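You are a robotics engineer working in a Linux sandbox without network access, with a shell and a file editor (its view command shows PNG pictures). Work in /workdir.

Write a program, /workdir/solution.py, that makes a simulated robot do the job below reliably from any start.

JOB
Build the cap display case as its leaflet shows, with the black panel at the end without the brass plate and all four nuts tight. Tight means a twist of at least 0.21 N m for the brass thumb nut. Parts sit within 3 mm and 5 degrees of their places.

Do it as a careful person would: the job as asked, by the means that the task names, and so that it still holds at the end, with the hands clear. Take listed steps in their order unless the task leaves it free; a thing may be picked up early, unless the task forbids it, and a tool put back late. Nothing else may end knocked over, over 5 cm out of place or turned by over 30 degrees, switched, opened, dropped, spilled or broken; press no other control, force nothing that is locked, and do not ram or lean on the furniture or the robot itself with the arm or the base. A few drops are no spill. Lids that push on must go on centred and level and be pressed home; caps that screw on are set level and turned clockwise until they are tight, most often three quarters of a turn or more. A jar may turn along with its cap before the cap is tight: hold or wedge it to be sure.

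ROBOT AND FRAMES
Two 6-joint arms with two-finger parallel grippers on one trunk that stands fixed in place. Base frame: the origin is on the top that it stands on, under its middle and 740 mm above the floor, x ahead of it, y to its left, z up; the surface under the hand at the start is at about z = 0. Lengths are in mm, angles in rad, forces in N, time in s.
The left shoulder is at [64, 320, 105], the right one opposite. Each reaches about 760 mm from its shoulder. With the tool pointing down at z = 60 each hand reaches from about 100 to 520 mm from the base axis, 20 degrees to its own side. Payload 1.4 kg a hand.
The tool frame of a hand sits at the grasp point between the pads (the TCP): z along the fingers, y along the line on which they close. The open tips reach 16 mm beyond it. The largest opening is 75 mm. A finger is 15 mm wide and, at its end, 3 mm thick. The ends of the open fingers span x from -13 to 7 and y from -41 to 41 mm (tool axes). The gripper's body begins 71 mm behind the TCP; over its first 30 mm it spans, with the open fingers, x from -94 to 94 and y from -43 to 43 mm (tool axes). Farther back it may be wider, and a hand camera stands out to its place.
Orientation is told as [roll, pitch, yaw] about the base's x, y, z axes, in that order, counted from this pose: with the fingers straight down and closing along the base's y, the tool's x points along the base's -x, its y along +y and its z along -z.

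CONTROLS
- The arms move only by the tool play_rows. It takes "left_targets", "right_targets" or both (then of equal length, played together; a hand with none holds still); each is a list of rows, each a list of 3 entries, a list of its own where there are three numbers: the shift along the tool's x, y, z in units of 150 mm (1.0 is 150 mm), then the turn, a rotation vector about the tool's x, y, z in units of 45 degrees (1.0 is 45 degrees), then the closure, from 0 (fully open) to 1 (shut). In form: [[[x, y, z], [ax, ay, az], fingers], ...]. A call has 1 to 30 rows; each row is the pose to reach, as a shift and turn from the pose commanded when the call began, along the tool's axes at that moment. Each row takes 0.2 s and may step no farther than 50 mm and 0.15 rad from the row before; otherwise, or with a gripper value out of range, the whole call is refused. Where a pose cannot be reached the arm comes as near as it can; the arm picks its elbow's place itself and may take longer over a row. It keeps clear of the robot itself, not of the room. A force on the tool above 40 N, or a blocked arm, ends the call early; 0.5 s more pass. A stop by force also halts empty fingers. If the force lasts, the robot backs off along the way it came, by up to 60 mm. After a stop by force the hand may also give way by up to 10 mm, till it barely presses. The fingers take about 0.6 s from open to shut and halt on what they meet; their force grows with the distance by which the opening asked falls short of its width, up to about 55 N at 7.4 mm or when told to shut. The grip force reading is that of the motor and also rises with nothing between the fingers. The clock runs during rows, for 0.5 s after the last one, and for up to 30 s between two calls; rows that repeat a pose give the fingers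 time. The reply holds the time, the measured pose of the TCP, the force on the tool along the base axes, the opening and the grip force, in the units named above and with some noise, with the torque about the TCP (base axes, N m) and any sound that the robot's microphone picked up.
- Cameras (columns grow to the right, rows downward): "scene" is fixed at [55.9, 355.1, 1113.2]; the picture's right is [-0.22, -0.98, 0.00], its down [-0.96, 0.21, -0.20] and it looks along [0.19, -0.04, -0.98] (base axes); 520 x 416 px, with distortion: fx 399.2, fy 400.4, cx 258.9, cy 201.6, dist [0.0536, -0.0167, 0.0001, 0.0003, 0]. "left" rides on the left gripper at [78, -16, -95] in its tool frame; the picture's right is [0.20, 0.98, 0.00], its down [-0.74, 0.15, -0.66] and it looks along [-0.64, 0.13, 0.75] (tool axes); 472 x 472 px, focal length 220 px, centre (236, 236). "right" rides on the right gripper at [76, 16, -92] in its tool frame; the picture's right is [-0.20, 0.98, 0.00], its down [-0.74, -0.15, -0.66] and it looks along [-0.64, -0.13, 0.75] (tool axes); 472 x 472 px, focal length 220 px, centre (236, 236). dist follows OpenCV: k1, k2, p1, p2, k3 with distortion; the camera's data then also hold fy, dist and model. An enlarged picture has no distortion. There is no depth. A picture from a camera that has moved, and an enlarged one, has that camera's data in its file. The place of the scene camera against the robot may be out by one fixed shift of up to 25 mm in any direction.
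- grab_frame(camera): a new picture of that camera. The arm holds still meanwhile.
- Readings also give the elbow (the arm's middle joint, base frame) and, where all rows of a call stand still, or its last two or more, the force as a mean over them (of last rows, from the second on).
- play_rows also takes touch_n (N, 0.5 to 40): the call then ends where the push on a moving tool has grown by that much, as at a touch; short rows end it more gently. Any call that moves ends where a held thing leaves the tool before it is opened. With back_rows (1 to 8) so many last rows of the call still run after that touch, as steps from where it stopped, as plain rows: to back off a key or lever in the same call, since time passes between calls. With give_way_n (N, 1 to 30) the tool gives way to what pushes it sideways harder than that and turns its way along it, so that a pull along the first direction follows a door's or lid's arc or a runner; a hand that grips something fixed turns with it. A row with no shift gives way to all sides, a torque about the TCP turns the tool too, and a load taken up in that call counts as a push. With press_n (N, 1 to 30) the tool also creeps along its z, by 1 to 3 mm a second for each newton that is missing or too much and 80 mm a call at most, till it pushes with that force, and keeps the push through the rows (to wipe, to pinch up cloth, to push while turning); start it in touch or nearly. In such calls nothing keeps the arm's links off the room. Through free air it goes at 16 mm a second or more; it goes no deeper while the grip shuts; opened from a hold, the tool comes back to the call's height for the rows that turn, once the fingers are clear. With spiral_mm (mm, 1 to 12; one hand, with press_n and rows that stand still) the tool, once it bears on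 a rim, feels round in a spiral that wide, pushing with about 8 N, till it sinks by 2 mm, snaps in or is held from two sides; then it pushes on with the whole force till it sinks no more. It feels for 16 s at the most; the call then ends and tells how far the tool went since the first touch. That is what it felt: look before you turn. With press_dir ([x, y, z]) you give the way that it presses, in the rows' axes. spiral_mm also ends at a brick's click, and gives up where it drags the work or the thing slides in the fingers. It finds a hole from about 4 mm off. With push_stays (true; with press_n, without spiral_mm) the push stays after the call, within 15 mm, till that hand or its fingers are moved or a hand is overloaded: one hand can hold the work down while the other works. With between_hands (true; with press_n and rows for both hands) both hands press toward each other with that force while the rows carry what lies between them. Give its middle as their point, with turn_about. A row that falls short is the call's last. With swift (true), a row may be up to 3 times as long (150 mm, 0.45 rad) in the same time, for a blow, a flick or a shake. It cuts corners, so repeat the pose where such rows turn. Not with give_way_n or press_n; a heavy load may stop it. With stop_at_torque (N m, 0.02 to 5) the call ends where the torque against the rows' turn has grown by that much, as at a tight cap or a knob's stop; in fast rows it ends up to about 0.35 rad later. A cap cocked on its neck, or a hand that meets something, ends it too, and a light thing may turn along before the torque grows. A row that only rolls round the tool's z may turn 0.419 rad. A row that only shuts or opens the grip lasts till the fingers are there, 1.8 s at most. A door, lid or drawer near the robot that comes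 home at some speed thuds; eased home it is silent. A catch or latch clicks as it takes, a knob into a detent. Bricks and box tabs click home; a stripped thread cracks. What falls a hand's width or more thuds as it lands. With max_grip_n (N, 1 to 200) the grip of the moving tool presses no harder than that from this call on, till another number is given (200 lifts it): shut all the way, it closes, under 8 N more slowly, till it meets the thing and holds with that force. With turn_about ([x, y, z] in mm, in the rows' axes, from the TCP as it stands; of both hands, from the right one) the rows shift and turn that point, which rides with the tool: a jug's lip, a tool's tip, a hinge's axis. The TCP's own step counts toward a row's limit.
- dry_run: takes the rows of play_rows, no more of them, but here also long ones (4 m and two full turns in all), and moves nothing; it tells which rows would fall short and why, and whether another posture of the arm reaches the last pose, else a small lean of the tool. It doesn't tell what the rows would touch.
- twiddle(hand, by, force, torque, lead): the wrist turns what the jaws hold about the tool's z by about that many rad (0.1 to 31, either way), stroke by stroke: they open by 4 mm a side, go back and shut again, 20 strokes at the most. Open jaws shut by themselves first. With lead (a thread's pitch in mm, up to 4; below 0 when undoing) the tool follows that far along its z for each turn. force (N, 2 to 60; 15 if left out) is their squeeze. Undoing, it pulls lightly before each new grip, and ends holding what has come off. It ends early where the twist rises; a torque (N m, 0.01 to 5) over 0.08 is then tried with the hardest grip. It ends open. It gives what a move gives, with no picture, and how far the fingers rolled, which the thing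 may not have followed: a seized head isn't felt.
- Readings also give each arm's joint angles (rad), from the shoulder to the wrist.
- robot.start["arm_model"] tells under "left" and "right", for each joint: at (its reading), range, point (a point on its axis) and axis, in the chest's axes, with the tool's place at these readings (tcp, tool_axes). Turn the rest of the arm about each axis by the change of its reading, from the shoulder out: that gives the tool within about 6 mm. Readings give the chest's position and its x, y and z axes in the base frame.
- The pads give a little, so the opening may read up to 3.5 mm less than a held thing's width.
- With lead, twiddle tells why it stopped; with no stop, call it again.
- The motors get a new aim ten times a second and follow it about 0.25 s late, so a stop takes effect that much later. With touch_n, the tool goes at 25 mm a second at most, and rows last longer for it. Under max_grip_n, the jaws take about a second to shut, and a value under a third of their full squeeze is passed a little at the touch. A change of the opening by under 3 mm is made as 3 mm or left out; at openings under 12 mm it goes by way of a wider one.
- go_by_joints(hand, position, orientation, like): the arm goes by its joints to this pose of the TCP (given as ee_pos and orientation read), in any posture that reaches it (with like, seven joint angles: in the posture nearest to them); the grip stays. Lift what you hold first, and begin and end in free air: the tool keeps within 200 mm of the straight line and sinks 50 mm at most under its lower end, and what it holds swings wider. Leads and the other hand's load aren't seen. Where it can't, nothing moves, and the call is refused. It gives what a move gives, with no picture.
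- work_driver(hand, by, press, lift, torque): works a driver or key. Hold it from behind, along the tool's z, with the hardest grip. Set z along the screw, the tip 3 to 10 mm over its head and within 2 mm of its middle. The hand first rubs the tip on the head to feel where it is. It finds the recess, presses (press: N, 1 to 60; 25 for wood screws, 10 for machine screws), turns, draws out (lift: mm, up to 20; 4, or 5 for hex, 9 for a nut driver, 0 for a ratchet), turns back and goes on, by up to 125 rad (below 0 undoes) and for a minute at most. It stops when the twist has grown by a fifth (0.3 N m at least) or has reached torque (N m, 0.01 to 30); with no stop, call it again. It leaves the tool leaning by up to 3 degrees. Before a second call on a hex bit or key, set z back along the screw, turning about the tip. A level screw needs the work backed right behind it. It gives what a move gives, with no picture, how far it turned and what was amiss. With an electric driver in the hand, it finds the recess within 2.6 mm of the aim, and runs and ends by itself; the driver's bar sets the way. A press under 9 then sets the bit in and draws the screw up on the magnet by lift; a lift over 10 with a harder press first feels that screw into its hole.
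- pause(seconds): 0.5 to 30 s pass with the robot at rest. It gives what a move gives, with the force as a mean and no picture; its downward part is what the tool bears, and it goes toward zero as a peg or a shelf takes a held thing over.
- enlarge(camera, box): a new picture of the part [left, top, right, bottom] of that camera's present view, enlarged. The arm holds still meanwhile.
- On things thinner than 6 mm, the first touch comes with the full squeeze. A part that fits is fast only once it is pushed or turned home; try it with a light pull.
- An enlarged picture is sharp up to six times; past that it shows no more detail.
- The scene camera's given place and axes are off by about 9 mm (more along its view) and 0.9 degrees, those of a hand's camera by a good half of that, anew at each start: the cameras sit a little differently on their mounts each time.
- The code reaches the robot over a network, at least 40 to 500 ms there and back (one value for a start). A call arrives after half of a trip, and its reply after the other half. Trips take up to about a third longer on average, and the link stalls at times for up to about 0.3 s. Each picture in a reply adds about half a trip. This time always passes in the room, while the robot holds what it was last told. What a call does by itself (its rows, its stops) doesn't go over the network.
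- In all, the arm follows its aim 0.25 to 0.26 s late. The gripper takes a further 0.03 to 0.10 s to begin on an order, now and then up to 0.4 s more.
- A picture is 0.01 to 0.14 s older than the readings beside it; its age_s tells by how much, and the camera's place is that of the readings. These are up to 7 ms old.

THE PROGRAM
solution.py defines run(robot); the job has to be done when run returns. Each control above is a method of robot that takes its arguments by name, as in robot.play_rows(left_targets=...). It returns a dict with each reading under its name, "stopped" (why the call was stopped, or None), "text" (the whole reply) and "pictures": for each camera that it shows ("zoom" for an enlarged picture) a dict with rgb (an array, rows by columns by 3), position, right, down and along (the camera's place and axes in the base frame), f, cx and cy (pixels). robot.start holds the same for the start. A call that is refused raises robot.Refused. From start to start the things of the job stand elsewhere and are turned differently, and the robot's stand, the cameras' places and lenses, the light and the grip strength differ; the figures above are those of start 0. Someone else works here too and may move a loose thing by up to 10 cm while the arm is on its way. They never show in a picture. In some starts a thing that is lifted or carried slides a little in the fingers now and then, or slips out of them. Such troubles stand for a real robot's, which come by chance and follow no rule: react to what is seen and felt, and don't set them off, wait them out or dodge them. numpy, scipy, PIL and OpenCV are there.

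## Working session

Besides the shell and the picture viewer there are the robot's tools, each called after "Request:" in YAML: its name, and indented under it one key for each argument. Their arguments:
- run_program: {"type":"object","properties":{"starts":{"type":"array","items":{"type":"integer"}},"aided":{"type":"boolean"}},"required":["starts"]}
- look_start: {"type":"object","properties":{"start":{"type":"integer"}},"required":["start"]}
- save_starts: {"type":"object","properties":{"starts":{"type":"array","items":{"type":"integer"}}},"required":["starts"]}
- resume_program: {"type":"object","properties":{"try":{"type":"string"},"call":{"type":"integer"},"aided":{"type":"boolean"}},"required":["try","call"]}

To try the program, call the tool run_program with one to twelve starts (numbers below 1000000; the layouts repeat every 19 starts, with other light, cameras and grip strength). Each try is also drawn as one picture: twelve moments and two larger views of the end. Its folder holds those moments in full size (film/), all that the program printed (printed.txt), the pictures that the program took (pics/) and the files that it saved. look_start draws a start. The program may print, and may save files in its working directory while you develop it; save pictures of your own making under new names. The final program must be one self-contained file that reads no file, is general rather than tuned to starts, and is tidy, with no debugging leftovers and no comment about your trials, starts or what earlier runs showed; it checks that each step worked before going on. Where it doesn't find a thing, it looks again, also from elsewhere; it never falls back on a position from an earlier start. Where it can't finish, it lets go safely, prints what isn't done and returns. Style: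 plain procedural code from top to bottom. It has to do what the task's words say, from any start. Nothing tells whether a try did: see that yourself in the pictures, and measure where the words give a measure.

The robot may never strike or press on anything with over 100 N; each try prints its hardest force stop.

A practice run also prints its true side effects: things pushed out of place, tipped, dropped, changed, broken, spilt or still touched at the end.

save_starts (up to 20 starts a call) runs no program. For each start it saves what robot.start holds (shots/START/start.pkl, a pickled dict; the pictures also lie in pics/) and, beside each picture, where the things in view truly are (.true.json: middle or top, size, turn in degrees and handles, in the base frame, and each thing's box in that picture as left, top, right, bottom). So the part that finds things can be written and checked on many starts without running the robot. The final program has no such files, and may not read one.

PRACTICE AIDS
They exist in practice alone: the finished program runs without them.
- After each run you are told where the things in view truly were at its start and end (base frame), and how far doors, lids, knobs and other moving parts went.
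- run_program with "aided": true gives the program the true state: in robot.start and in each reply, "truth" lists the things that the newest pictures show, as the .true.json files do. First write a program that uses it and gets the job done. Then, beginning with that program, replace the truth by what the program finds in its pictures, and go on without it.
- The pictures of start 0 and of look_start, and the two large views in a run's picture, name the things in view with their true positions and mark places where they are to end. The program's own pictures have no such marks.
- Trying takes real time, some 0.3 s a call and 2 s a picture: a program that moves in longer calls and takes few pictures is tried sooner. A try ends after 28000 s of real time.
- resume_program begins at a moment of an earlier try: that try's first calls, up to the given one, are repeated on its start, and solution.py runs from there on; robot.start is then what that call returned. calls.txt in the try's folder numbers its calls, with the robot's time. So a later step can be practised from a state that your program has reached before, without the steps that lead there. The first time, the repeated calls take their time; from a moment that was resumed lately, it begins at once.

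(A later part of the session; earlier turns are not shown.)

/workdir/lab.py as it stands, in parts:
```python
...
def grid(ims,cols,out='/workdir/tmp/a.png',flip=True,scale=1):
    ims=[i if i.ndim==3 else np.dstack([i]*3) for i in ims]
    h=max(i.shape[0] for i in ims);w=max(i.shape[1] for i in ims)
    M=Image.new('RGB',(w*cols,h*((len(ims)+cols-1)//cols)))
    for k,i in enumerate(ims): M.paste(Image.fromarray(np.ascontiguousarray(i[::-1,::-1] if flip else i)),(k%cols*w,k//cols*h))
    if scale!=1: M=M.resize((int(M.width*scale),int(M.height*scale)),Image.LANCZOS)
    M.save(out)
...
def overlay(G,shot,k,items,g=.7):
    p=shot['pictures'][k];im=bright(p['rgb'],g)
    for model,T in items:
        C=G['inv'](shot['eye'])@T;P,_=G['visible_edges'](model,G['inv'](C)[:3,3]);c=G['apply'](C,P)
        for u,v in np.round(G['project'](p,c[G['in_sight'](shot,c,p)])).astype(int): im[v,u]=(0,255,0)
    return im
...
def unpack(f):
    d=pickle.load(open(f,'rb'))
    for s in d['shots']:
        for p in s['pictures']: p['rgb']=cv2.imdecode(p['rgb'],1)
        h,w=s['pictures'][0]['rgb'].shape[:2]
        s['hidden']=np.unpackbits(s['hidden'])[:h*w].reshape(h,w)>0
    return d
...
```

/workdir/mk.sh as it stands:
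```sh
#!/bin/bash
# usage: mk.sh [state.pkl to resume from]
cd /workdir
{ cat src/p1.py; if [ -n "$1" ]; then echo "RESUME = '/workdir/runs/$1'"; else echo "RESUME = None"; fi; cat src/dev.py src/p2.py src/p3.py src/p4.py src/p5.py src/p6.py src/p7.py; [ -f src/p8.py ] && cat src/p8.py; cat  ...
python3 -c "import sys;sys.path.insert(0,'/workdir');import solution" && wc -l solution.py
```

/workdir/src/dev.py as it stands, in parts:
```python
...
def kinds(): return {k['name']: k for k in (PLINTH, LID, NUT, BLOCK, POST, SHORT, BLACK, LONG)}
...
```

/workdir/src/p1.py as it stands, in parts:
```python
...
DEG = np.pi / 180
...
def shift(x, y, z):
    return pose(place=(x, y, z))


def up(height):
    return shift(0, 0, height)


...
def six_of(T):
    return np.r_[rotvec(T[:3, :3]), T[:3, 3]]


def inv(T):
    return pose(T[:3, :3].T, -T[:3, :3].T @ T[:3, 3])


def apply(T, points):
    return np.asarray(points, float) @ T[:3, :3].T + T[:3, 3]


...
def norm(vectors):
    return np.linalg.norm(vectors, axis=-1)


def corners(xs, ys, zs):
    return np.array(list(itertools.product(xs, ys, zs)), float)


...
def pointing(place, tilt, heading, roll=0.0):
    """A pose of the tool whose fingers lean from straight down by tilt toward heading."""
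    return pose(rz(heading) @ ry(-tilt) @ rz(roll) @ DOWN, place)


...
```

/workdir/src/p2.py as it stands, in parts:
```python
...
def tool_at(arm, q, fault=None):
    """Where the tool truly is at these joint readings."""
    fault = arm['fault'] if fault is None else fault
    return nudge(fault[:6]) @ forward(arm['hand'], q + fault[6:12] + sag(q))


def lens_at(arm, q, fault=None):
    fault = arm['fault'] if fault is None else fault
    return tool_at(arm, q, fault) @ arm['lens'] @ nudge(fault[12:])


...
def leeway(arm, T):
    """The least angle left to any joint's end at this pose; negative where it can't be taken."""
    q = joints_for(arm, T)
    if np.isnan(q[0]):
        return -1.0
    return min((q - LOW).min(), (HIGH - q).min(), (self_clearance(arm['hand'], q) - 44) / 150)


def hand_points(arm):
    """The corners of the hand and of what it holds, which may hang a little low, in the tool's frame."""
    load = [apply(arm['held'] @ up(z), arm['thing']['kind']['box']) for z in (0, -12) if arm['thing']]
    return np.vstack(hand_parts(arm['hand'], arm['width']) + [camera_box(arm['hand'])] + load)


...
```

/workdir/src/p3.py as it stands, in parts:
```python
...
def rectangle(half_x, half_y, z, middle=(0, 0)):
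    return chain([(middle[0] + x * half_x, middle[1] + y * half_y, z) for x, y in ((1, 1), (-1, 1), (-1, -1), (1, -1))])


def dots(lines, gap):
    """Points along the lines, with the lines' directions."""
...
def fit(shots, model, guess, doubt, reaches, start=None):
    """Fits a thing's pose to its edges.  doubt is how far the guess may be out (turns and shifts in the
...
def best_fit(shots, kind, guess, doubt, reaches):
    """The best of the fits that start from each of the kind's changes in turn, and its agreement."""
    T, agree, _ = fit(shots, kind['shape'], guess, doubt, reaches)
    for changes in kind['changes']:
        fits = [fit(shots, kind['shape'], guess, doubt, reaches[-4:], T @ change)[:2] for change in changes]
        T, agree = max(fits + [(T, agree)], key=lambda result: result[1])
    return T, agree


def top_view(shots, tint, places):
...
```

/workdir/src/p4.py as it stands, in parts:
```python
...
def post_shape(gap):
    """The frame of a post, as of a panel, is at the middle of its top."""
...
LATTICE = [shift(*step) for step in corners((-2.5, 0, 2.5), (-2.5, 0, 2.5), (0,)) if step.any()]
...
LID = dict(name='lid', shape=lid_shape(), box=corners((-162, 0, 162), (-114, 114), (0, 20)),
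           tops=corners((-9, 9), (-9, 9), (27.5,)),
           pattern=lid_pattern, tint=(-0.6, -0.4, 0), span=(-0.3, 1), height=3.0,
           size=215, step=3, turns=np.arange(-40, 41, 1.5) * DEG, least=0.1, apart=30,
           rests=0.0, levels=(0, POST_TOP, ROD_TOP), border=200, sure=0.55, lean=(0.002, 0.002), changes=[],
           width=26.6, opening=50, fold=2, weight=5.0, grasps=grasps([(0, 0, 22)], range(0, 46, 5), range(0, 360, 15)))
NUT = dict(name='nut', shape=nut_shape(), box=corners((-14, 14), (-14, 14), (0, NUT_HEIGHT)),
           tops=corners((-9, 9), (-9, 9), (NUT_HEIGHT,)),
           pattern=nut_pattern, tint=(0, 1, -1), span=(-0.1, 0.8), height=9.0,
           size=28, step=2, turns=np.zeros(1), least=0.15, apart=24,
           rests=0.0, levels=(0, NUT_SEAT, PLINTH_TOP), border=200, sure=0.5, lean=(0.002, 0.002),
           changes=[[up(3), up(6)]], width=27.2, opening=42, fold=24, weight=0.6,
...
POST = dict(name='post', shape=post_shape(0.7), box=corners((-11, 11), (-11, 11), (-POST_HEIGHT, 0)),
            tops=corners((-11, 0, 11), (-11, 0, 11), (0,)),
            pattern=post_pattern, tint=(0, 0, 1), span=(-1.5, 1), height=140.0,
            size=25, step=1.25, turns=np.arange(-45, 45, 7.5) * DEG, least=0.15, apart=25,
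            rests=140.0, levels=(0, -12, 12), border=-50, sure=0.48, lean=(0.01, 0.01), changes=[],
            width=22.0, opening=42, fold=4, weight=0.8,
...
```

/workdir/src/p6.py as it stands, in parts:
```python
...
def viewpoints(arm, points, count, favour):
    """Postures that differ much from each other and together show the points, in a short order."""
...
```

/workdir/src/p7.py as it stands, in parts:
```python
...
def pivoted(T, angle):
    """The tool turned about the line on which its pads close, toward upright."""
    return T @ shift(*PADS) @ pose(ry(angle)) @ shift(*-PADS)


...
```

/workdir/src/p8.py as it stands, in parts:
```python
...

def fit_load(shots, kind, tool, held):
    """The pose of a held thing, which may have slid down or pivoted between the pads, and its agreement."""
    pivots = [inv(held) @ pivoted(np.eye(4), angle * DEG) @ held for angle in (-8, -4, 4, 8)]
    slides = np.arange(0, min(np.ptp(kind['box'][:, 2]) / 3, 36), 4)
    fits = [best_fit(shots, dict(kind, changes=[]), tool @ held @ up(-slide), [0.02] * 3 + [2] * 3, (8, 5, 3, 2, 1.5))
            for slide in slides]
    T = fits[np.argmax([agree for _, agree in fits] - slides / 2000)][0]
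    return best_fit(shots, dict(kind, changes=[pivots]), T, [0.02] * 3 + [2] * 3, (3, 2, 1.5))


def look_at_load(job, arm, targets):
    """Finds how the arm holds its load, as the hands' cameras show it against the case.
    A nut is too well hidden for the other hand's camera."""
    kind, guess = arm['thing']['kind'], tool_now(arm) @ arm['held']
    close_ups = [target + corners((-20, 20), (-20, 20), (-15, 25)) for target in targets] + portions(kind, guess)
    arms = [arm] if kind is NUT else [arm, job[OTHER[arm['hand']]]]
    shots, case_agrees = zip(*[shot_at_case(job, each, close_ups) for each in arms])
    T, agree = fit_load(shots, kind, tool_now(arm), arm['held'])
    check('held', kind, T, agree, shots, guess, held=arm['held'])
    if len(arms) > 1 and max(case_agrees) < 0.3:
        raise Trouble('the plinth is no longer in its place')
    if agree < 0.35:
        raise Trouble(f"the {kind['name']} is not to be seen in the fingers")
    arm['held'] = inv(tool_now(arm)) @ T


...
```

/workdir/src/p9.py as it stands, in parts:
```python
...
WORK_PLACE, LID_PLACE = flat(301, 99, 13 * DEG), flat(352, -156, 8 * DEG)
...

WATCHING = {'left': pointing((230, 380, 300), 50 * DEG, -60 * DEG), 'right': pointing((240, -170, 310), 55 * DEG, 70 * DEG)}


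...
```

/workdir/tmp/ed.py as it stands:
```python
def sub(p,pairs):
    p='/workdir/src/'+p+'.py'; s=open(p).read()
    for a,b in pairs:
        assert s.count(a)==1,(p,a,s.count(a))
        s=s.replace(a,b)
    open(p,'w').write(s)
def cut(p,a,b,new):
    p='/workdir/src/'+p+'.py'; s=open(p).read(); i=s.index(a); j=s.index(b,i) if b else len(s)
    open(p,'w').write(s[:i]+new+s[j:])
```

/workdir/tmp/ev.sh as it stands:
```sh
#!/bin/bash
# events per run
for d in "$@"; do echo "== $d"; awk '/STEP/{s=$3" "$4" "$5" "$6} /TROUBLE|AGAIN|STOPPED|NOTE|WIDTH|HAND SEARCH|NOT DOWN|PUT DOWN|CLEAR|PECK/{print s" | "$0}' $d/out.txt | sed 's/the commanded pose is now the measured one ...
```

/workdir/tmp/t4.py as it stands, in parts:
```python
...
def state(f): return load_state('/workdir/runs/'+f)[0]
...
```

```bash
cd /workdir; cat > tmp/t5.py <<'E'
import sys; sys.path.insert(0,'/workdir/tmp')
from t4 import *
job=state('027_start3/state6.pkl'); arm=job['left']; arm['fault']=np.zeros(18); arm['width']=42
P=apply(WORK_PLACE,np.vstack([corners((-162,162),(-114,114),(150,195)),corners((-164,164),(-116,116),(24,))]))
res=[]
for x,y,z,tilt,h,roll in itertools.product(range(160,400,40),range(300,480,40),(280,310,340),range(25,66,10),range(-90,1,10),range(-90,91,15)):
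    T=pointing((x,y,z),tilt*DEG,h*DEG,roll*DEG)
    l=leeway(arm,T)
    if l<0.2: continue
    c=apply(inv(T@arm['lens']),P); u,v=(c[:,:2]/np.maximum(c[:,2:],1)).T
    m=min(1.0-abs(u).max(),v.min()+1.0,-0.05-v.max())
    res.append((m-norm(c).mean()/3000,m,l,x,y,z,tilt,h,roll,norm(c).mean()))
res.sort(reverse=True)
for r in res[:12]: print(np.array(r))
print('right'); arm=job['right']; T=WATCHING['right']; c=apply(inv(T@arm['lens']),P); print((c[:,:2]/c[:,2:]).T)
# plate views
for st in (1,3,5,6,7,8,9,10,11,12):
    job=state(f'027_start{st}/state1.pkl'); arm=job['left']; case=job['case']['pose']
    for extra in (np.eye(4),shift(-20,50,0)):
        c=extra@case
        spots = apply(c, corners((-164.5,), np.linspace(-60, 60, 25), (11, 15, 19)))
        sights = np.array([inv(eye @ c)[:3, 3] for eye in arm['lookouts'][1]]) - [-164.5, 0, 15]
        facing=np.maximum(-sights[:, 0], 0) / norm(sights)
        out=[]
        for q in viewpoints(arm,spots,3,facing**3):
            eye=lens_at(arm,q); s=inv(inv(eye)@c)[:3,3]-[-164.5,0,15]; cc=apply(inv(eye),spots); u,v=(cc[:,:2]/cc[:,2:]).T
            out.append('%.2f/%.0f%%'%(-s[0]/norm(s),100*((abs(u)<1.05)&(v>-1.05)&(v<-0.05)).mean()))
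        print(st,c[:2,3].round(),*out,end='   ')
    print()
E
python3 tmp/t5.py
```

```text
[ -0.57  -0.43   0.21 240.   300.   280.    45.   -20.   -60.   416.87]
[ -0.6   -0.46   0.22 280.   300.   280.    45.   -30.   -75.   417.18]
[ -0.61  -0.46   0.21 240.   300.   280.    45.   -20.   -75.   422.89]
[ -0.61  -0.47   0.23 280.   300.   310.    45.   -20.   -75.   429.09]
[ -0.61  -0.48   0.22 280.   300.   280.    45.   -30.   -60.   411.31]
[ -0.61  -0.47   0.23 320.   300.   310.    45.   -30.   -75.   428.13]
[ -0.62  -0.48   0.36 240.   300.   280.    55.   -20.   -75.   418.1 ]
[ -0.64  -0.5    0.28 240.   300.   310.    55.   -20.   -75.   432.27]
[ -0.65  -0.51   0.21 240.   300.   280.    45.   -20.   -90.   427.04]
[ -0.67  -0.52   0.23 280.   300.   310.    45.   -20.   -90.   435.34]
[ -0.67  -0.53   0.32 280.   300.   280.    45.   -20.   -75.   413.66]
[ -0.69  -0.54   0.26 240.   300.   340.    55.   -10.   -90.   452.74]
right
[[ 0.49  0.52  0.66  0.67 -0.4  -0.37 -0.02 -0.01  0.41  0.63 -0.47 -0.06]
 [-1.02 -0.76 -0.64 -0.51 -0.42 -0.31 -0.37 -0.28 -1.85 -1.02 -0.76 -0.59]]
1 [335. 209.] 0.30/100% 0.38/100% 0.38/100%   1 [315. 259.] 0.39/20% 0.30/84% 0.23/89%   
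3 [336. 221.] 0.31/100% 0.39/100% 0.39/100%   3 [316. 271.] 0.38/24% 0.32/72% 0.32/60%   
5 [309. 209.] 0.32/60% 0.30/100% 0.37/100%   5 [289. 259.] 0.26/21% 0.28/56% 0.11/93%   
6 [345. 203.] 0.34/100% 0.41/100% 0.40/100%   6 [325. 253.] 0.26/87% 0.33/100% 0.32/80%   
7 [344. 204.] 0.34/100% 0.41/100% 0.40/100%   7 [324. 254.] 0.27/89% 0.33/100% 0.33/84%   
8 [333. 258.] 0.36/56% 0.43/100% 0.47/100%   8 [313. 308.] 0.33/81% 0.33/100% 0.41/68%   
9 [316. 212.] 0.41/100% 0.44/100% 0.54/83%   9 [296. 262.] 0.36/99% 0.31/100% 0.40/87%   
10 [354. 213.] 0.38/100% 0.45/100% 0.50/100%   10 [334. 263.] 0.32/75% 0.31/85% 0.38/100%   
11 [332. 160.] 0.43/100% 0.34/100% 0.56/100%   11 [312. 210.] 0.37/100% 0.26/96% 0.49/72%   
12 [346. 215.] 0.33/100% 0.41/100% 0.41/100%   12 [326. 265.] 0.43/16% 0.33/96% 0.33/72%   
```

```bash
cd /workdir; cat > tmp/t5.py <<'E'
import sys; sys.path.insert(0,'/workdir/tmp')
from t4 import *
job=state('027_start3/state6.pkl'); arm=job['left']; arm['fault']=np.zeros(18); arm['width']=42
P=apply(WORK_PLACE,np.vstack([corners((-162,162),(-114,114),(150,190)),dots(rectangle(162,114,170),30)[0]]))
res=[]
for x,y,z,tilt,h,roll in itertools.product(range(160,400,40),range(300,540,40),(250,280,310,340),range(25,76,10),range(-90,1,10),range(-105,91,15)):
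    T=pointing((x,y,z),tilt*DEG,h*DEG,roll*DEG)
    c=apply(inv(T@arm['lens']),P); u,v=(c[:,:2]/np.maximum(c[:,2:],1)).T
    ok=(abs(u)<1)&(v>-1)&(v<-0.05)
    if ok.mean()<0.5: continue
    l=leeway(arm,T)
    if l<0.15: continue
    res.append((ok[:8].mean()+ok.mean()-norm(c).mean()/1000,ok[:8].mean(),ok.mean(),l,x,y,z,tilt,h,roll,norm(c).mean(),*apply(T,hand_points(arm)).min(0)[1:]))
res.sort(reverse=True)
for r in res[:12]: print(np.array(r))
E
python3 tmp/t5.py
```

```text
[  1.12   0.75   0.71   0.26 320.   300.   250.    65.   -50.   -30.   342.2  261.28 197.55]
[  1.01   0.62   0.74   0.21 320.   300.   250.    55.   -50.   -30.   348.62 250.98 219.65]
[  0.96   0.62   0.69   0.15 280.   300.   280.    55.   -40.   -30.   357.66 238.29 249.65]
[  0.94   0.62   0.67   0.15 320.   300.   280.    65.   -50.   -30.   348.43 261.28 227.55]
[  0.84   0.5    0.69   0.25 280.   300.   250.    55.   -40.   -30.   349.73 238.29 219.65]
[  0.82   0.5    0.67   0.18 280.   300.   250.    45.   -40.   -15.   346.93 233.34 229.42]
[  0.82   0.5    0.67   0.19 240.   300.   250.    65.   -30.   -30.   350.05 234.19 197.55]
[  0.81   0.5    0.67   0.23 240.   300.   250.    55.   -30.   -30.   356.41 227.47 219.65]
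[  0.81   0.5    0.64   0.26 280.   300.   250.    75.   -40.   -30.   335.62 255.06 177.05]
[  0.8    0.5    0.64   0.31 280.   300.   250.    65.   -40.   -30.   343.33 246.92 197.55]
[  0.8    0.5    0.64   0.21 280.   300.   250.    75.   -40.   -45.   344.45 250.31 186.29]
[  0.79   0.5    0.64   0.22 240.   300.   250.    55.   -30.   -15.   347.94 236.8  217.36]
```

```bash
cd /workdir; sed -i 's/range(300,540,40),(250,280,310,340)/range(340,540,20),(250,270,290,310)/; s/range(160,400,40)/range(160,420,20)/; s/if l<0.15: continue/if l<0.15 or apply(T,hand_points(arm))[:,2].min()<205: continue/' tmp/t5.py; python3 tmp/t5.py
```

```text
[  0.76   0.5    0.64   0.15 300.   340.   250.    55.   -40.   -30.   379.48 278.29 219.65]
[  0.74   0.5    0.62   0.27 280.   340.   250.    55.   -30.   -30.   375.47 267.47 219.65]
[  0.74   0.5    0.62   0.2  280.   340.   270.    55.   -30.   -30.   380.1  267.47 239.65]
[  0.74   0.5    0.62   0.18 320.   340.   270.    55.   -40.   -30.   380.53 278.29 239.65]
[  0.74   0.5    0.62   0.15 360.   340.   250.    55.   -50.   -30.   381.6  290.98 219.65]
[  0.73   0.5    0.6    0.19 280.   340.   250.    45.   -30.   -15.   369.63 268.46 229.42]
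[  0.73   0.5    0.6    0.15 300.   340.   250.    55.   -40.   -15.   369.73 284.07 217.36]
[  0.72   0.5    0.6    0.34 260.   340.   250.    55.   -20.   -30.   371.97 258.85 219.65]
[  0.72   0.5    0.6    0.33 340.   340.   250.    55.   -40.   -30.   373.29 278.29 219.65]
[  0.72   0.5    0.6    0.26 320.   340.   270.    65.   -40.   -30.   373.54 286.92 217.55]
[  0.72   0.5    0.6    0.25 320.   340.   250.    55.   -40.   -30.   375.91 278.29 219.65]
[  0.72   0.5    0.6    0.15 320.   340.   270.    75.   -40.   -45.   376.63 290.31 206.29]
```

```bash
cd /workdir; python3 - <<'E'
import sys; sys.path.insert(0,'/workdir/tmp')
from ed import *
sub('p9',[("""WATCHING = {'left': pointing((230, 380, 300), 50 * DEG, -60 * DEG), 'right': pointing((240, -170, 310), 55 * DEG, 70 * DEG)}
""","""WATCHING = {'left': pointing((320, 340, 260), 55 * DEG, -40 * DEG, -30 * DEG),
            'right': pointing((240, -170, 310), 55 * DEG, 70 * DEG)}
""")])
E
cat > tmp/slides.py <<'E'
import sys; sys.path.insert(0,'/workdir/tmp')
from t4 import *
K=kinds(); stats={}
for st in sys.argv[1:]:
  job=state(f'027_start{st}/state1.pkl')
  for f in sorted(glob.glob(f'runs/027_start{st}/k*_held_*.pkl')):
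    d=unpack(f); kind=K[d['kind']]; arm=job['right' if kind is LID else 'left']
    shots=d['shots'][:1] if kind is NUT else d['shots']
    tool=tool_at(arm,shots[0]['q']); t0=time.time()
    T,a=fit_load(shots,kind,tool,inv(tool)@d['guess'])
    s=six_of(inv(d['guess'])@T); o=six_of(inv(d['T'])@T)
    stats.setdefault(kind['name'],[]).append(a)
    if abs(s[5])>3.5 or abs(s[:3]).max()>0.035 or a<0.5 or abs(o[3:]).max()>1.5: print(f[9:],'%.2f'%a,(s[:3]/DEG).round(1),s[3:].round(1),'vs old',(o[:3]/DEG).round(1),o[3:].round(1),'%.1fs'%(time.time()-t0))
  for tag in 'locate','hover','confirm':
   for f in sorted(glob.glob(f'runs/027_start{st}/k*_{tag}_post.pkl'))[:14]:
    d=unpack(f); kind=POST
    if tag=='locate': T,a=best_fit(d['shots'],kind,d['guess'],[*kind['lean'],0.1,8,8,0.5],(6,4,3,2,1.5))
    if tag=='hover': T,a=best_fit(d['shots'],dict(kind,changes=[LATTICE]),d['guess'],[*np.divide(kind['lean'],6),0.01,1.2,1.2,0.2],(6,4,3,2,1.5))
    if tag=='confirm': T,a,_=fit(d['shots'],kind['shape'],d['guess'],[0.004]*3+[1.5]*3,(4,3,2,1.5))
    stats.setdefault(tag,[]).append(a)
    o=six_of(inv(d['T'])@T)
    if abs(o[3:]).max()>1.0 and a>0.35: print(f[9:],'%.2f'%a,'vs old',(o[:3]/DEG).round(1),o[3:].round(1))
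for k,v in stats.items(): print(k,np.sort(v))
E
(python3 tmp/slides.py 3 6 7 8 1 > tmp/c1.txt 2>&1 &); python3 tmp/slides.py 9 10 11 12 5 > tmp/c2.txt 2>&1; sleep 20; cat tmp/c1.txt tmp/c2.txt
```

```text
start3/k0843_hover_post.pkl 0.59 vs old [-0.   0.1 -2.3] [ 1.6 -3.5  0.2]
start6/k0662_held_cap.pkl 0.65 [-1.1  0.   0. ] [-0.8 -2.2  1.3] vs old [-0.2 -0.4  0. ] [-1.6 -1.9  0.2] 0.3s
start6/k0694_held_post.pkl 0.91 [ 1.1 -0.3  1.9] [-0.5  0.4 -2.5] vs old [1.  0.1 3.5] [-0.8  0.8 -2.3] 0.5s
start6/k0771_held_post.pkl 0.79 [ 1.   0.3 -0.4] [ 0.4 -1.3  0.8] vs old [0.8 0.1 0.1] [ 0.3 -1.6 -0. ] 0.6s
start6/k1561_held_nut.pkl 0.91 [-0.5 -0.1 -0. ] [-0.5 -0.5 -1.2] vs old [-0.5  0.1  0. ] [ 1.6 -0.5 -0.8] 0.1s
start6/k0833_confirm_post.pkl 0.69 vs old [ 0.1 -0.1 -0.1] [-0.3  1.3 -0.5]
start7/k0663_held_cap.pkl 0.68 [-1.6  3.5  0.1] [-2.1 -0.9 -2.7] vs old [-0.8  1.3  0. ] [-0.6 -0.2  0.1] 0.3s
start7/k0742_held_post.pkl 0.84 [-0.2  0.3  2. ] [ 3.5 -0.5  0.4] vs old [-0.1  0.9  3.3] [ 1.9  0.9 -0.1] 0.5s
start7/k1092_held_lid.pkl 0.92 [ 0.2  0.2 -0.1] [-1.9 -0.5 -4. ] vs old [ 0.9 -1.6  0.6] [-3.3 -2.9 -5.2] 0.2s
start7/k1166_held_lid.pkl 0.93 [ 0.3 -0.6  1. ] [-7.  -3.4 -4.1] vs old [ 0.6 -1.5  0.6] [-7.2 -2.5 -4.2] 0.2s
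start7/k1251_held_lid.pkl 0.56 [-3.1  4.1  1.4] [-0.8  0.9 -5. ] vs old [-3.   4.6  1.1] [ 2.4  2.2 -3.6] 0.2s
start7/k1312_held_nut.pkl 0.83 [ 0.3  0.1 -0. ] [-0.8  5.9  0.1] vs old [ 0.1 -0.8 -0. ] [-1.3  5.8  1.3] 0.1s
start7/k1369_held_nut.pkl 0.75 [-0.4 -0.4  0. ] [-2.3  5.5  1.5] vs old [-0.4 -1.1  0. ] [-1.8  4.2  1.4] 0.1s
start7/k1451_held_nut.pkl 0.35 [-0.8  0.5  0. ] [-0.3  1.  -2. ] vs old [-0.8 -0.1  0. ] [-0.1  0.1 -1.5] 0.1s
start7/k1754_held_nut.pkl 0.94 [ 0.  -0.3 -0. ] [-0.8 -0.2 -0.1] vs old [-0.5  0.7  0. ] [1.1 3.  1.5] 0.1s
start7/k1800_held_nut.pkl 0.94 [-0.4  0.6 -0. ] [0.5 3.5 1.7] vs old [-0.2  0.1 -0. ] [3.2 6.2 1.3] 0.1s
start7/k1858_held_nut.pkl 0.94 [-0.   0.7  0. ] [1.5 6.1 1.8] vs old [-0.1 -0.   0. ] [3.3 8.3 1.4] 0.1s
start8/k0746_held_post.pkl 0.90 [-0.2  0.2  2.1] [ 1.2 -0.2  0.4] vs old [-0.   0.4  0.2] [-0.3  0.   0.9] 0.5s
start8/k0852_locate_post.pkl 0.42 vs old [ 0.3 -0.4 -0.7] [-0.7 -1.  -0.4]
start8/k0730_hover_post.pkl 0.65 vs old [ 0.1  0.  -0.4] [1.9 0.2 0. ]
start1/k1128_held_post.pkl 0.85 [-2.5 -0.   5.1] [-0.9  6.1 -1.4] vs old [-1.1 -0.1  0.6] [-0.3  2.6 -0.6] 0.6s
cap block [0.62 0.63 0.64 0.65 0.68]
post [0.74 0.77 0.77 0.77 0.78 0.78 0.79 0.79 0.8  0.84 0.84 0.85 0.85 0.86 0.88 0.89 0.9  0.91]
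short panel [0.87 0.88 0.89 0.89]
black panel [0.85 0.89 0.9  0.91]
long panel [0.75 0.8  0.81 0.84 0.85 0.85 0.85 0.86]
lid [0.56 0.9  0.91 0.92 0.93 0.95]
nut [0.35 0.75 0.81 0.82 0.83 0.83 0.84 0.88 0.89 0.91 0.93 0.93 0.93 0.93 0.94 0.94 0.94 0.94 0.94]
locate [0.07 0.23 0.26 0.3  0.3  0.31 0.34 0.42 0.69 0.69 0.7  0.71 0.75 0.76 0.78 0.78 0.79 0.79 0.82 0.85 0.85 0.85 0.85 0.86 0.88 0.89 0.89 0.9  0.94 0.94]
hover [0.51 0.55 0.59 0.59 0.62 0.62 0.64 0.65 0.65 0.66 0.69 0.72 0.75 0.75 0.76 0.77 0.79 0.8 ]
confirm [0.64 0.67 0.67 0.69 0.7  0.71 0.71 0.72 0.74 0.74 0.74 0.77 0.77 0.77 0.82 0.85 0.91]
start9/k0906_held_post.pkl 0.84 [-0.7  2.3  0.5] [ -0.1   1.2 -18.3] vs old [-0.1  1.2  0.1] [  1.2   0.1 -18.7] 0.5s
start9/k0993_held_post.pkl 0.84 [-0.3 -1.  -0.6] [  2.8  -0.6 -13.3] vs old [ 0.1 -0.4 -0.8] [  1.9   0.  -12.7] 0.6s
start9/k1079_held_post.pkl 0.89 [ 0.2  0.2 -0.8] [  2.5  -1.7 -10.7] vs old [ 0.   0.4 -0.7] [  2.2   0.  -10.3] 0.6s
start9/k0324_locate_post.pkl 0.52 vs old [ 0.1 -0.1  1.5] [-1.1 -0.4 -0.6]
start9/k0793_hover_post.pkl 0.68 vs old [-0.   0.  -0.3] [2.  0.2 0.3]
start9/k0879_hover_post.pkl 0.62 vs old [ 0.   0.  -0.5] [1.4 0.1 0.2]
start9/k1159_confirm_post.pkl 0.44 vs old [-0.1  0.1  0.1] [ 1.1  0.2 -0.1]
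start10/k0670_held_cap.pkl 0.47 [ 0.2 -0.2  0. ] [-1.   1.9  2.9] vs old [ 0.1 -0.1  0. ] [-0.2  0.2  0.3] 0.3s
start10/k1009_held_long.pkl 0.51 [-0.9  1.4 -0.2] [0.8 3.6 0.5] vs old [-0.5 -0.3 -0.6] [-10.8   1.7  -0.5] 0.6s
start10/k1078_held_long.pkl 0.49 [0.3 0.8 1.4] [ 0.2 -2.6  0.5] vs old [-0.  -0.6  1.7] [21.1 -2.6  0.5] 0.6s
start10/k1417_held_long.pkl 0.54 [ 1.4 -0.   0.1] [ 3.3 -1.6  1.4] vs old [-1.2  0.1  0.4] [-1.  -2.   0.3] 0.7s
start10/k1496_held_long.pkl 0.54 [-2.2 -0.1  0.5] [-4.9  0.4 -0.6] vs old [-0.5  0.4  0.5] [-29.6   0.8   0.1] 0.7s
start11/k0806_held_post.pkl 0.94 [-0.2 -0.8  1.7] [ 1.1  0.3 -8.8] vs old [-0.  -0.9 -0. ] [ 0.4  0.1 -9.1] 0.5s
start11/k0890_held_post.pkl 0.79 [0.5 0.1 2.7] [0.1 3.4 0.5] vs old [ 0.9  0.  -0. ] [-0.1  0.5  0.3] 0.6s
start12/k1112_held_nut.pkl 0.85 [-1.7  0.2  0. ] [ 0.8 -0.1  0.2] vs old [-1.1  0.1  0. ] [-1.6 -0.3  0.3] 0.1s
start5/k0790_held_cap.pkl 0.73 [0.2 1.7 0.1] [-3.5 -0.8  0.3] vs old [-0.   0.5  0. ] [-1.9 -0.8 -0.1] 0.3s
start5/k0862_held_post.pkl 0.76 [-0.1 -2.2 -1.1] [-1.6 -0.2 -0. ] vs old [ 0.1 -1.  -0.5] [-0.9 -0.2 -0.2] 0.5s
start5/k0850_hover_post.pkl 0.56 vs old [ 0.   0.  -0.1] [ 1.1 -0.   0.2]
cap block [0.47 0.54 0.59 0.69 0.73]
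post [0.74 0.75 0.75 0.76 0.78 0.78 0.79 0.79 0.79 0.81 0.82 0.82 0.84 0.84 0.84 0.85 0.85 0.88 0.89 0.91 0.94 0.97]
locate [0.12 0.12 0.17 0.18 0.28 0.32 0.33 0.34 0.35 0.35 0.52 0.64 0.73 0.75 0.79 0.8  0.81 0.81 0.82 0.82 0.84 0.84 0.85 0.87 0.87 0.88 0.89 0.9  0.92 0.94]
hover [0.56 0.59 0.6  0.61 0.61 0.62 0.63 0.64 0.64 0.65 0.66 0.66 0.68 0.69 0.7  0.71 0.78 0.78 0.79 0.82]
confirm [0.44 0.65 0.69 0.73 0.73 0.73 0.73 0.73 0.74 0.74 0.74 0.76 0.76 0.78 0.79 0.81 0.82 0.83 0.86 0.87]
short panel [0.86 0.87 0.88 0.9 ]
black panel [0.86 0.89 0.89 0.91]
long panel [0.49 0.51 0.54 0.54 0.82 0.82 0.85 0.86 0.89 0.89]
lid [0.9  0.93 0.94]
nut [0.8  0.81 0.85 0.89 0.9  0.92 0.92 0.93 0.93 0.93 0.94 0.94]
```

```bash
cd /workdir; python3 - <<'E'
import sys; sys.path.insert(0,'/workdir/tmp')
from ed import *
cut('p8','def fit_load','def look_at_load','''def fit_load(shots, kind, tool, held):
    """The pose of a held thing, which may have slid down or pivoted between the pads, and its agreement."""
    slides = [up(-z) for z in np.arange(0, min(np.ptp(kind['box'][:, 2]) / 3, 36), 4)]
    pivots = [inv(held) @ pivoted(np.eye(4), angle * DEG) @ held for angle in (-4, 4, -8, 8)]
    best, T, agree = tool @ held, None, -1
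    for changes in slides, pivots:
        for guess in [best @ change for change in changes]:
            seen, share, _ = fit(shots, kind['shape'], guess, [0.02] * 3 + [2] * 3, (8, 5, 3, 2, 1.5))
            if share > agree + 0.015:
                best, T, agree = guess, seen, share
    return T, agree


''')
E
grep -E "^\[(843|85[0-9]|86[0-9])\]" runs/027_start3/out.txt | cut -c1-160 | head -6
cat > tmp/t6.py <<'E'
import sys; sys.path.insert(0,'/workdir/tmp')
from t4 import *
ims=[]
for f in 'runs/027_start3/k0843_hover_post.pkl','runs/027_start9/k0793_hover_post.pkl':
    d=unpack(f); kind=POST
    T,a=best_fit(d['shots'],dict(kind,changes=[LATTICE]),d['guess'],[*np.divide(kind['lean'],6),0.01,1.2,1.2,0.2],(6,4,3,2,1.5))
    ims+=[overlay(G,d['shots'][0],1,[(post_shape(3),X)]) for X in (d['T'],T)]
grid(ims,4,scale=0.8)
E
python3 tmp/t6.py
```

```text
[843] hover post [131.7 571.3 140.1] d [ 0.  -0.1  2. ] [-0.5  2.7 -0.4] yaw -11.1 lean [ 0.3 -0.2] agree 0.54 err[-0. -3.]
[855] case_left plinth [299.9  94.   -0. ] d [-0. -0.  0.] [-0.   0.2 -0. ] yaw 12.2 lean [-0.  0.] agree 0.76 err[ 1. -0.]
[855] held post [463.2  28.6 294.5] d [-0.2  0.  -1.3] [0.4 0.3 0.2] yaw -169.0 lean [-0.6 -0.3] agree 0.76 err[1. 1.]
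```

View /workdir/tmp/a.png

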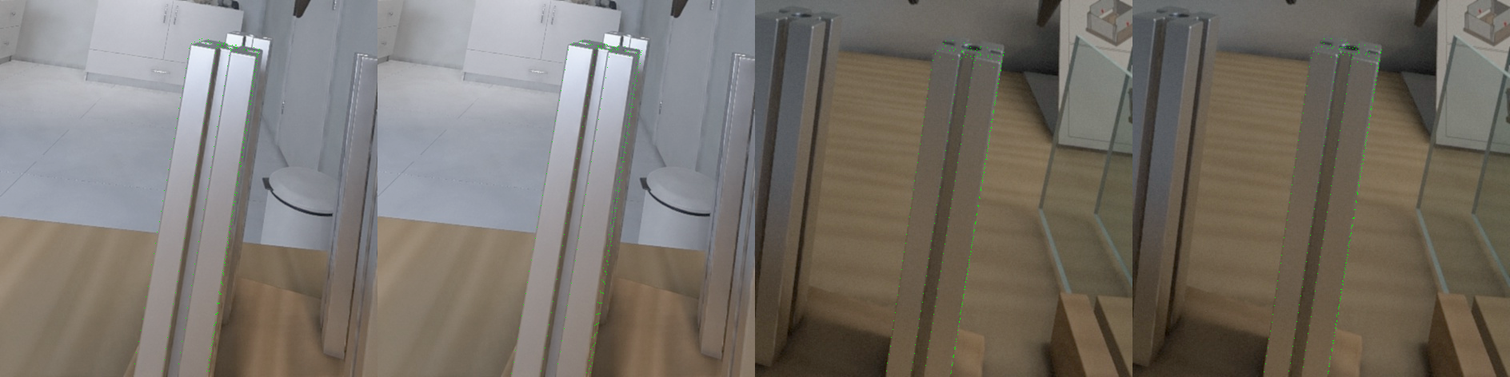

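```bash
cd /workdir; python3 - <<'E'
import sys; sys.path.insert(0,'/workdir/tmp')
from ed import *
sub('p3',[("""        fits = [fit(shots, kind['shape'], guess, doubt, reaches[-4:], T @ change)[:2] for change in changes]
        T, agree = max(fits + [(T, agree)], key=lambda result: result[1])
""","""        fits = [fit(shots, kind['shape'], guess, doubt, reaches[-4:], T @ change)[:2] for change in changes]
        other, share = max(fits, key=lambda result: result[1])
        if share > agree + 0.02:
            T, agree = other, share
""")])
E
grep CHECKPOINT runs/027_start8/out.txt | tail -2; ./mk.sh 027_start8/state7.pkl
```

```text
[723] CHECKPOINT 6 real 594 s
[777] CHECKPOINT 7 real 656 s
1903 solution.py
```

Request:
resume_program:
  try: "027_start8"
  call: 777
  aided: true

```text
start 8: the program crashed; ended at 2820 s after 977 calls; force stops 0; side effects: none; picture: runs/028_start8/film.png
truly, at the start (base frame, mm): case plinth middle [348.0, 262.0, 79.0], turned -89.0 degrees; slotted post middle [149.0, 686.0, 76.0], turned -90.0 degrees; slotted post middle [213.0, 686.0, 76.0], turned -90.0 degrees; slotted post middle [149.0, 622.0, 76.0], turned -90.0 degrees; slotted post middle [213.0, 622.0, 76.0], turned -90.0 degrees; short panel middle [267.0, 423.0, 68.0], turned -1.0 degrees; back panel middle [268.0, 461.0, 68.0], turned -1.0 degrees; long panel middle [269.0, 499.0, 68.0], turned -1.0 degrees; long panel middle [270.0, 537.0, 68.0], turned -1.0 degrees; cap block middle [381.0, 663.0, 41.0], turned -32.0 degrees; case lid middle [321.0, -7.0, 14.0], turned -88.0 degrees; brass thumb nut middle [247.0, -200.0, 7.0], turned -2.0 degrees; brass thumb nut middle [445.0, -204.0, 7.0], turned -166.0 degrees; brass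 thumb nut middle [354.0, -211.0, 7.0], turned 78.0 degrees; brass thumb nut middle [462.0, -277.0, 7.0], turned 8.0 degrees; button tin middle [388.0, -375.0, 13.0], turned -90.0 degrees
truly, at the end (base frame, mm): case plinth middle [318.0, 100.0, 79.0], turned -77.0 degrees; slotted post middle [440.0, 228.0, 80.0], turned -168.0 degrees; slotted post middle [155.0, 163.0, 80.0], turned -167.0 degrees; slotted post middle [198.0, -28.0, 80.0], turned 103.0 degrees; slotted post middle [483.0, 36.0, 80.0], turned -166.0 degrees; short panel middle [177.0, 68.0, 84.0], turned -77.0 degrees; back panel middle [460.0, 133.0, 84.0], turned -77.0 degrees; long panel middle [340.0, 4.0, 84.0], turned 13.0 degrees; long panel middle [298.0, 195.0, 84.0], turned 13.0 degrees; cap block middle [352.0, 108.0, 65.0], turned -153.0 degrees; case lid middle [320.0, 99.0, 158.0], turned -78.0 degrees; brass thumb nut middle [251.0, 133.0, 154.0], turned 8.0 degrees; brass thumb nut middle [483.0, 36.0, 154.0], turned 169.0 degrees; brass thumb nut middle [216.0, -8.0, 154.0], turned 85.0 degrees; brass thumb nut middle [440.0, 228.0, 154.0], turned 137.0 degrees; cotton reel middle [295.0, -450.0, 21.0], turned 90.0 degrees
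Traceback (most recent call last):
  File "solution.py", line 1895, in run
    problem = attempt(job, step, arguments, finders)
  File "solution.py", line 1873, in attempt
    finder(job)
    ~~~~~~^^^^^
  File "solution.py", line 1644, in find_nuts
    find(job, NUT, 4, NUT_AREA, lambda T: norm((T - the_lid(job)['pose'])[:2, 3]) > 25)
    ~~~~^^^^^^^^^^^^^^^^^^^^^^^^^^^^^^^^^^^^^^^^^^^^^^^^^^^^^^^^^^^^^^^^^^^^^^^^^^^^^^^
  File "solution.py", line 1609, in find
    found = search(job, kind, count - len(built), [home], last, built, allowed)
  File "solution.py", line 1092, in search
    guess = next(guesses, None)
  File "solution.py", line 1044, in candidates
    shots = overview(job, kind, area)
  File "solution.py", line 1023, in overview
    whole, eye = robot.start['pictures']['scene'], job['scene camera']
                 ~~~~~~~~~~~~~~~~~~~~~~~^^^^^^^^^
KeyError: 'scene'
```

```bash
cd /workdir; tmp/ev.sh runs/028_start8; grep -E "half way|DOWN|grasp|real" runs/028_start8/out.txt | cut -c1-100 | tr '\n' ';'; echo; tail -32 runs/028_start8/out.txt | cut -c1-180
```

```text
== runs/028_start8
8 post 3  | [883] STOPPED play_rows stopped in row 6 (left hand): the held thing left the tool; 
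8 post 3  | [884] AGAIN the arm was stopped in row 6 (left hand): the held thing left the tool; 
8 post 3  | [884] TROUBLE the arm was stopped in row 6 (left hand): the held thing left the tool; 
18 nut 3  | [1684] STOPPED play_rows stopped in row 7 (left hand): the held thing left the tool; 
18 nut 3  | [1685] AGAIN the arm was stopped in row 7 (left hand): the held thing left the tool; 
18 nut 3  | [1685] TROUBLE the arm was stopped in row 7 (left hand): the held thing left the tool; 
18 nut 3  | [1689] NOTE left hand out of reach, approached as far as the arm can row 2 (row 2: joint 4 at its end (1 is at the shoulder); short by 8.0 mm and 0.017 rad)
18 nut 3  | [1690] CLEAR a pose is out of reach
[778] grasp post 0.09 tilt 39 [  0.   0. -32.];[821] half way 1.5;[827] DOWN;[843] CHECKPOINT 8 real 496 s;[843] grasp post 0.15 tilt 33 [  0.   0. -20.];[944] CHECKPOINT 9 real 591 s;[944] grasp post 0.16 tilt 33 [  0.   0. -20.];[987] half way 1.9;[990] DOWN;[995] CHECKPOINT 10 real 660 s;[995] grasp short panel 0.20 tilt 36 [-20.   0. -26.];[1065] half way 0.7;[1068] DOWN;[1074] CHECKPOINT 11 real 738 s;[1074] grasp black panel 0.09 tilt 44 [  0.   0. -26.];[1159] half way 1.9;[1165] DOWN;[1171] CHECKPOINT 12 real 850 s;[1171] grasp long panel 0.09 tilt 48 [ 40.   0. -26.];[1234] half way 2.8;[1237] DOWN;[1243] CHECKPOINT 13 real 936 s;[1243] grasp long panel 0.20 tilt 36 [ 40.   0. -16.];[1303] half way 1.2;[1306] DOWN;[1312] CHECKPOINT 14 real 999 s;[1314] grasp lid 0.27 tilt 30 [ 0.  0. 22.];[1366] DOWN;[1372] CHECKPOINT 15 real 1055 s;[1386] CHECKPOINT 16 real 1068 s;[1525] CHECKPOINT 17 real 1381 s;[1673] CHECKPOINT 18 real 1598 s;
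[1653] twist 0.33 0.03 26.9
[1654] twist 0.31 -0.01 26.9
[1655] twist 0.29 0.04 26.9
[1659] twist 0.27 0.04 25.2
[1660] twist 0.25 0.05 25.2
[1661] twist 0.23 0.08 25.2
[1662] twist 0.21 0.12 25.2
[1663] twist 0.20 0.11 25.2
[1664] twist 0.18 0.19 25.2
[1665] twist 0.16 0.26 25.2
[1666] twist 0.14 0.42 25.2
[1667] twist 0.12 0.43 25.2
[1668] twist 0.10 0.55 25.2
[1673] case_left plinth [301.9  96.4   0.5] d [ 0.   0.1 -0. ] [1.  0.5 0.5] yaw 11.9 lean [ 0.1 -0. ] agree 0.57 err[-2.  0.]
[1673] confirm nut [422.5 222.  146.9] d [-0. -0. -0.] [-1.1  0.1 -0.3] yaw -0.0 lean [-0.  0.] agree 0.94 err[2. 1.]
[1673] CHECKPOINT 18 real 1598 s
[1673] STEP 18 nut 3
[1673] stroke [  15.    -68.6   -40.27 -125.27]
[1678] hover nut [256.5  37.7 147.3] d [-0. -0.  0.] [ 1.9 -0.3  0.1] yaw 8.6 lean [-0.  0.] agree 0.92 err[-2.  2.]
[1681] gripped 26.6 [-0.18 -0.1  -0.01 -0.56 -0.25  0.95]
[1682] lifted [ 0.25 -0.56  0.13] [-1.  1. -2.] 26.6
[1684] STOPPED play_rows stopped in row 7 (left hand): the held thing left the tool; the commanded pose is now the measured one
[1685] AGAIN the arm was stopped in row 7 (left hand): the held thing left the tool; the commanded pose is now the measured one
[1685] TROUBLE the arm was stopped in row 7 (left hand): the held thing left the tool; the commanded pose is now the measured one
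[1689] NOTE left hand out of reach, approached as far as the arm can row 2 (row 2: joint 4 at its end (1 is at the shoulder); short by 8.0 mm and 0.017 rad)
[1690] CLEAR a pose is out of reach
[1705] locate plinth [301.4  96.6   1.6] d [0.2 0.2 0.3] [0.5 0.8 1.6] yaw 12.2 lean [ 0.2 -0.2] agree 0.56 err[-1.  0.]
[1715] locate nut [178.7 -30.    1.1] d [ 0. -0.  0.] [-1.3 -1.2  1.1] yaw 0.2 lean [-0. -0.] agree 0.36 err[18. 20.]
[1724] locate nut [234.5 129.1 147.9] d [ 0.  -0.   3.3] [ 1.2 -0.7  1.3] yaw 12.2 lean [0.1 0. ] agree 0.87 err[-1.  2.]
[1734] locate nut [180.2 -27.6  -1.7] d [-0.  -0.   0.2] [ 0.2  1.1 -1.7] yaw 0.3 lean [-0.  0.] agree 0.39 err[16. 18.]
[1743] locate nut [179.8 -30.1 148.9] d [-0.   0.   0.3] [-0.2 -1.3  1.7] yaw 0.4 lean [0. 0.] agree 0.47 err[17. 20.]
[1752] locate nut [183.1 -31.1  28.6] d [-0.  -0.   6.1] [ 3.1 -2.4  4.6] yaw 6.2 lean [-0.  0.] agree 0.48 err[14. 21.]
```

```bash
cd /workdir; awk '/STEP 8/,/STEP 9/' runs/028_start8/out.txt | cut -c1-175; grep -E "held|case_" runs/028_start8/out.txt | awk '{print $2,$3,$(NF-2),$(NF-3)}' | head -0; grep -E "case_right" runs/028_start8/out.txt | sed 's/.*agree //' | cut -c1-4 | tr '\n' ' '; echo; grep -E "held" runs/028_start8/out.txt | sed 's/.*held \([a-z]*\).* d \(.*\) yaw.*agree \(....\).*/\1 \2 \3/'
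```

```text
[843] STEP 8 post 3
[843] grasp post 0.15 tilt 33 [  0.   0. -20.]
[849] hover post [137.  682.7 139.7] d [ 0.   0.  -0.3] [-0.3 -1.  -0.1] yaw 0.1 lean [ 0.4 -0.1] agree 0.56 err[4. 2.]
[852] gripped 21.6 [-0.   -0.21  0.29  0.54 -0.22  0.23]
[853] lifted [ 0.67  0.55 -1.47] [ 0.7  0.8 -3.1] 21.6
[861] case_left plinth [301.4  96.6   0. ] d [-0. -0.  0.] [-0.5  0.8  0. ] yaw 12.1 lean [-0.  0.] agree 0.84 err[-1. -1.]
[864] case_right plinth [302.4  95.1   0.4] d [ 0.   0.  -0.1] [ 0.2 -0.9  0.4] yaw 12.0 lean [ 0. -0.] agree 0.79 err[-2.  1.]
[864] held post [423.2 222.4 309.7] d [-0.6 -0.2  0.1] [ 0.5 -0.2 -0.5] yaw -77.7 lean [ 1.  -0.1] agree 0.79 err[-1. -1.]
[869] case_left plinth [301.5  96.    0. ] d [-0. -0.  0.] [-0.6  0.2  0. ] yaw 12.1 lean [-0.  0.] agree 0.82 err[-1. -0.]
[872] case_right plinth [302.4  95.    0.4] d [ 0.   0.  -0.1] [ 0.1 -0.9  0.4] yaw 12.0 lean [ 0. -0.] agree 0.80 err[-2.  1.]
[872] held post [422.9 222.5 294. ] d [ 0.5  0.1 -0.7] [-0.5 -0.9  0.3] yaw -78.3 lean [-0.3 -0.4] agree 0.73 err[ 0. -0.]
[879] lower 145.2 [[0.2, -0.2, 145.2]] [-0.1 -1.2 -0.3] 21.6
[880] lower 131.2 [[1.2, 0.7, 131.2]] [ 2.5 -0.3  0.7] 21.6
[880] lower 131.2 [[0.9, 0.6, 131.2]] [ 2.5 -0.3  0.7] 21.6
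[881] lower 108.0 [[1.4, 0.6, 108.0]] [ 0.7 -0.9  0.3] 21.6
[882] lower 85.1 [[0.9, 0.4, 85.1]] [ 1.6 -0.3  0. ] 21.6
[883] STOPPED play_rows stopped in row 6 (left hand): the held thing left the tool; the commanded pose is now the measured one
[884] AGAIN the arm was stopped in row 6 (left hand): the held thing left the tool; the commanded pose is now the measured one
[884] TROUBLE the arm was stopped in row 6 (left hand): the held thing left the tool; the commanded pose is now the measured one
[902] locate plinth [302.7  96.6   1.1] d [-0.1 -0.1  0.2] [0.8 0.6 1.1] yaw 12.3 lean [-0.1  0. ] agree 0.72 err[-2. -1.]
[912] locate post [136.  620.5 137.8] d [ 0.  -0.3 -0.8] [-1.6  1.4 -1.4] yaw -0.8 lean [-0.3 -0.2] agree 0.87 err[3. 1.]
[923] locate post [423.8 222.2 143.5] d [ 0.3 -0.   0.4] [ 0.4 -3.4  3.5] yaw -77.2 lean [-0.3 -0.1] agree 0.83 err[ 0. -0.]
[929] hover post [423.  221.5 143.8] d [-0.   0.1 -0.9] [ 0.5 -1.   0.3] yaw -78.1 lean [-0.3 -0.1] agree 0.68 err[1. 0.]
[935] gripped 21.6 [ 0.05  0.15  0.06  1.13 -0.41  1.1 ]
[936] lifted [ 0.78 -0.17 -2.46] [ 0.2  0.1 -1.8] 21.6
[937] lower 29.0 [[-0.3, -1.8, 29.0]] [-1.3  1.1 -1.7] 21.6
[938] lower 9.2 [[-0.0, -1.3, 9.2]] [-0.5 -1.2  0.7] 21.6
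[939] lower 2.3 [[-0.0, -1.2, 2.3]] [-0.4 -1.3  2.2] 21.6
[944] case_left plinth [301.8  97.1  -0.5] d [0.  0.  0.1] [-0.8  0.7 -0.5] yaw 12.4 lean [ 0. -0.] agree 0.75 err[-1. -1.]
[944] confirm post [425.  222.3 144.5] d [0.1 0.1 0.2] [1.3 0.3 0.5] yaw -77.5 lean [-0.1 -0.1] agree 0.77 err[-1. -1.]
[944] CHECKPOINT 9 real 591 s
[944] STEP 9 post 4
0.81 0.83 0.74 0.79 0.80 0.75 0.75 0.72 0.76 0.76 0.72 0.74 0.75 0.73 0.67 0.66 0.63 0.67 0.68 0.71 0.46 0.47 0.46 
post [-0.1  0.2  0.9] [-1.  -0.8 -1.5] 0.85
post [-0.1  0.4  0.5] [-1.3 -0.2 -0.3] 0.89
post [-0.2  1.  -0.1] [ 1.  -1.  -0.2] 0.88
post [-0.6 -0.2  0.1] [ 0.5 -0.2 -0.5] 0.79
post [ 0.5  0.1 -0.7] [-0.5 -0.9  0.3] 0.73
[883] STOPPED play_rows stopped in row 6 (left hand): the held thing left the tool; the commanded pose is now the measured one
[884] AGAIN the arm was stopped in row 6 (left hand): the held thing left the tool; the commanded pose is now the measured one
[884] TROUBLE the arm was stopped in row 6 (left hand): the held thing left the tool; the commanded pose is now the measured one
post [-0.6 -0.7 -0.1] [-1.  -2.9 -0.7] 0.88
post [ 0.2  0.  -0.1] [ 0.3 -2.  -0.2] 0.90
post [-0.   0.1 -0.8] [ 1.8 -1.1 -0.4] 0.85
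short [-0.2  0.2  0.1] [-2.1  0.5 -1.3] 0.91
short [-0.   0.1 -0. ] [-2.  -0.2 -1. ] 0.91
short [ 0.1  0.3 -0.1] [ 1.2 -1.1 -0.1] 0.82
black [-0.2  0.3  0.1] [-0.7  0.8 -2.4] 0.88
black [-0.1  0.  -0.2] [-0.5 -0.8 -0.1] 0.89
black [ 0.7 -0.  -0.3] [ 0.1 -1.2 -0.7] 0.84
long [ 0.5 -0.2 -0.2] [ 1.4  0.8 -0.7] 0.86
long [ 0.  -0.1  0.1] [-0.   0.4 -0.2] 0.84
long [0.6 0.2 0.3] [-1.8 -1.2  0.4] 0.82
long [0.4 0.1 0.1] [ 0.2  0.6 -1.8] 0.93
long [ 0.  -0.1  0. ] [-0.4  0.2 -0.3] 0.90
long [ 0.  -0.2  0. ] [ 0.3  0.7 -0.1] 0.68
lid [-0.1 -0.   0.6] [0.7 0.6 0.5] 0.84
lid [ 0.1 -0.  -0. ] [-0.3  0.4  0.1] 0.85
nut [-0.1 -0.3  0. ] [-0.9  0.3  0.1] 0.81
nut [ 0.1 -0.   0. ] [-0.4  0.4 -0. ] 0.86
nut [ 0.2 -0.5  0.1] [-1.1 -0.3 -1.3] 0.94
nut [ 0.   0.1 -0. ] [ 0.1  1.2 -0.2] 0.94
[1684] STOPPED play_rows stopped in row 7 (left hand): the held thing left the tool; the commanded pose is now the measured one
[1685] AGAIN the arm was stopped in row 7 (left hand): the held thing left the tool; the commanded pose is now the measured one
[1685] TROUBLE the arm was stopped in row 7 (left hand): the held thing left the tool; the commanded pose is now the measured one
```

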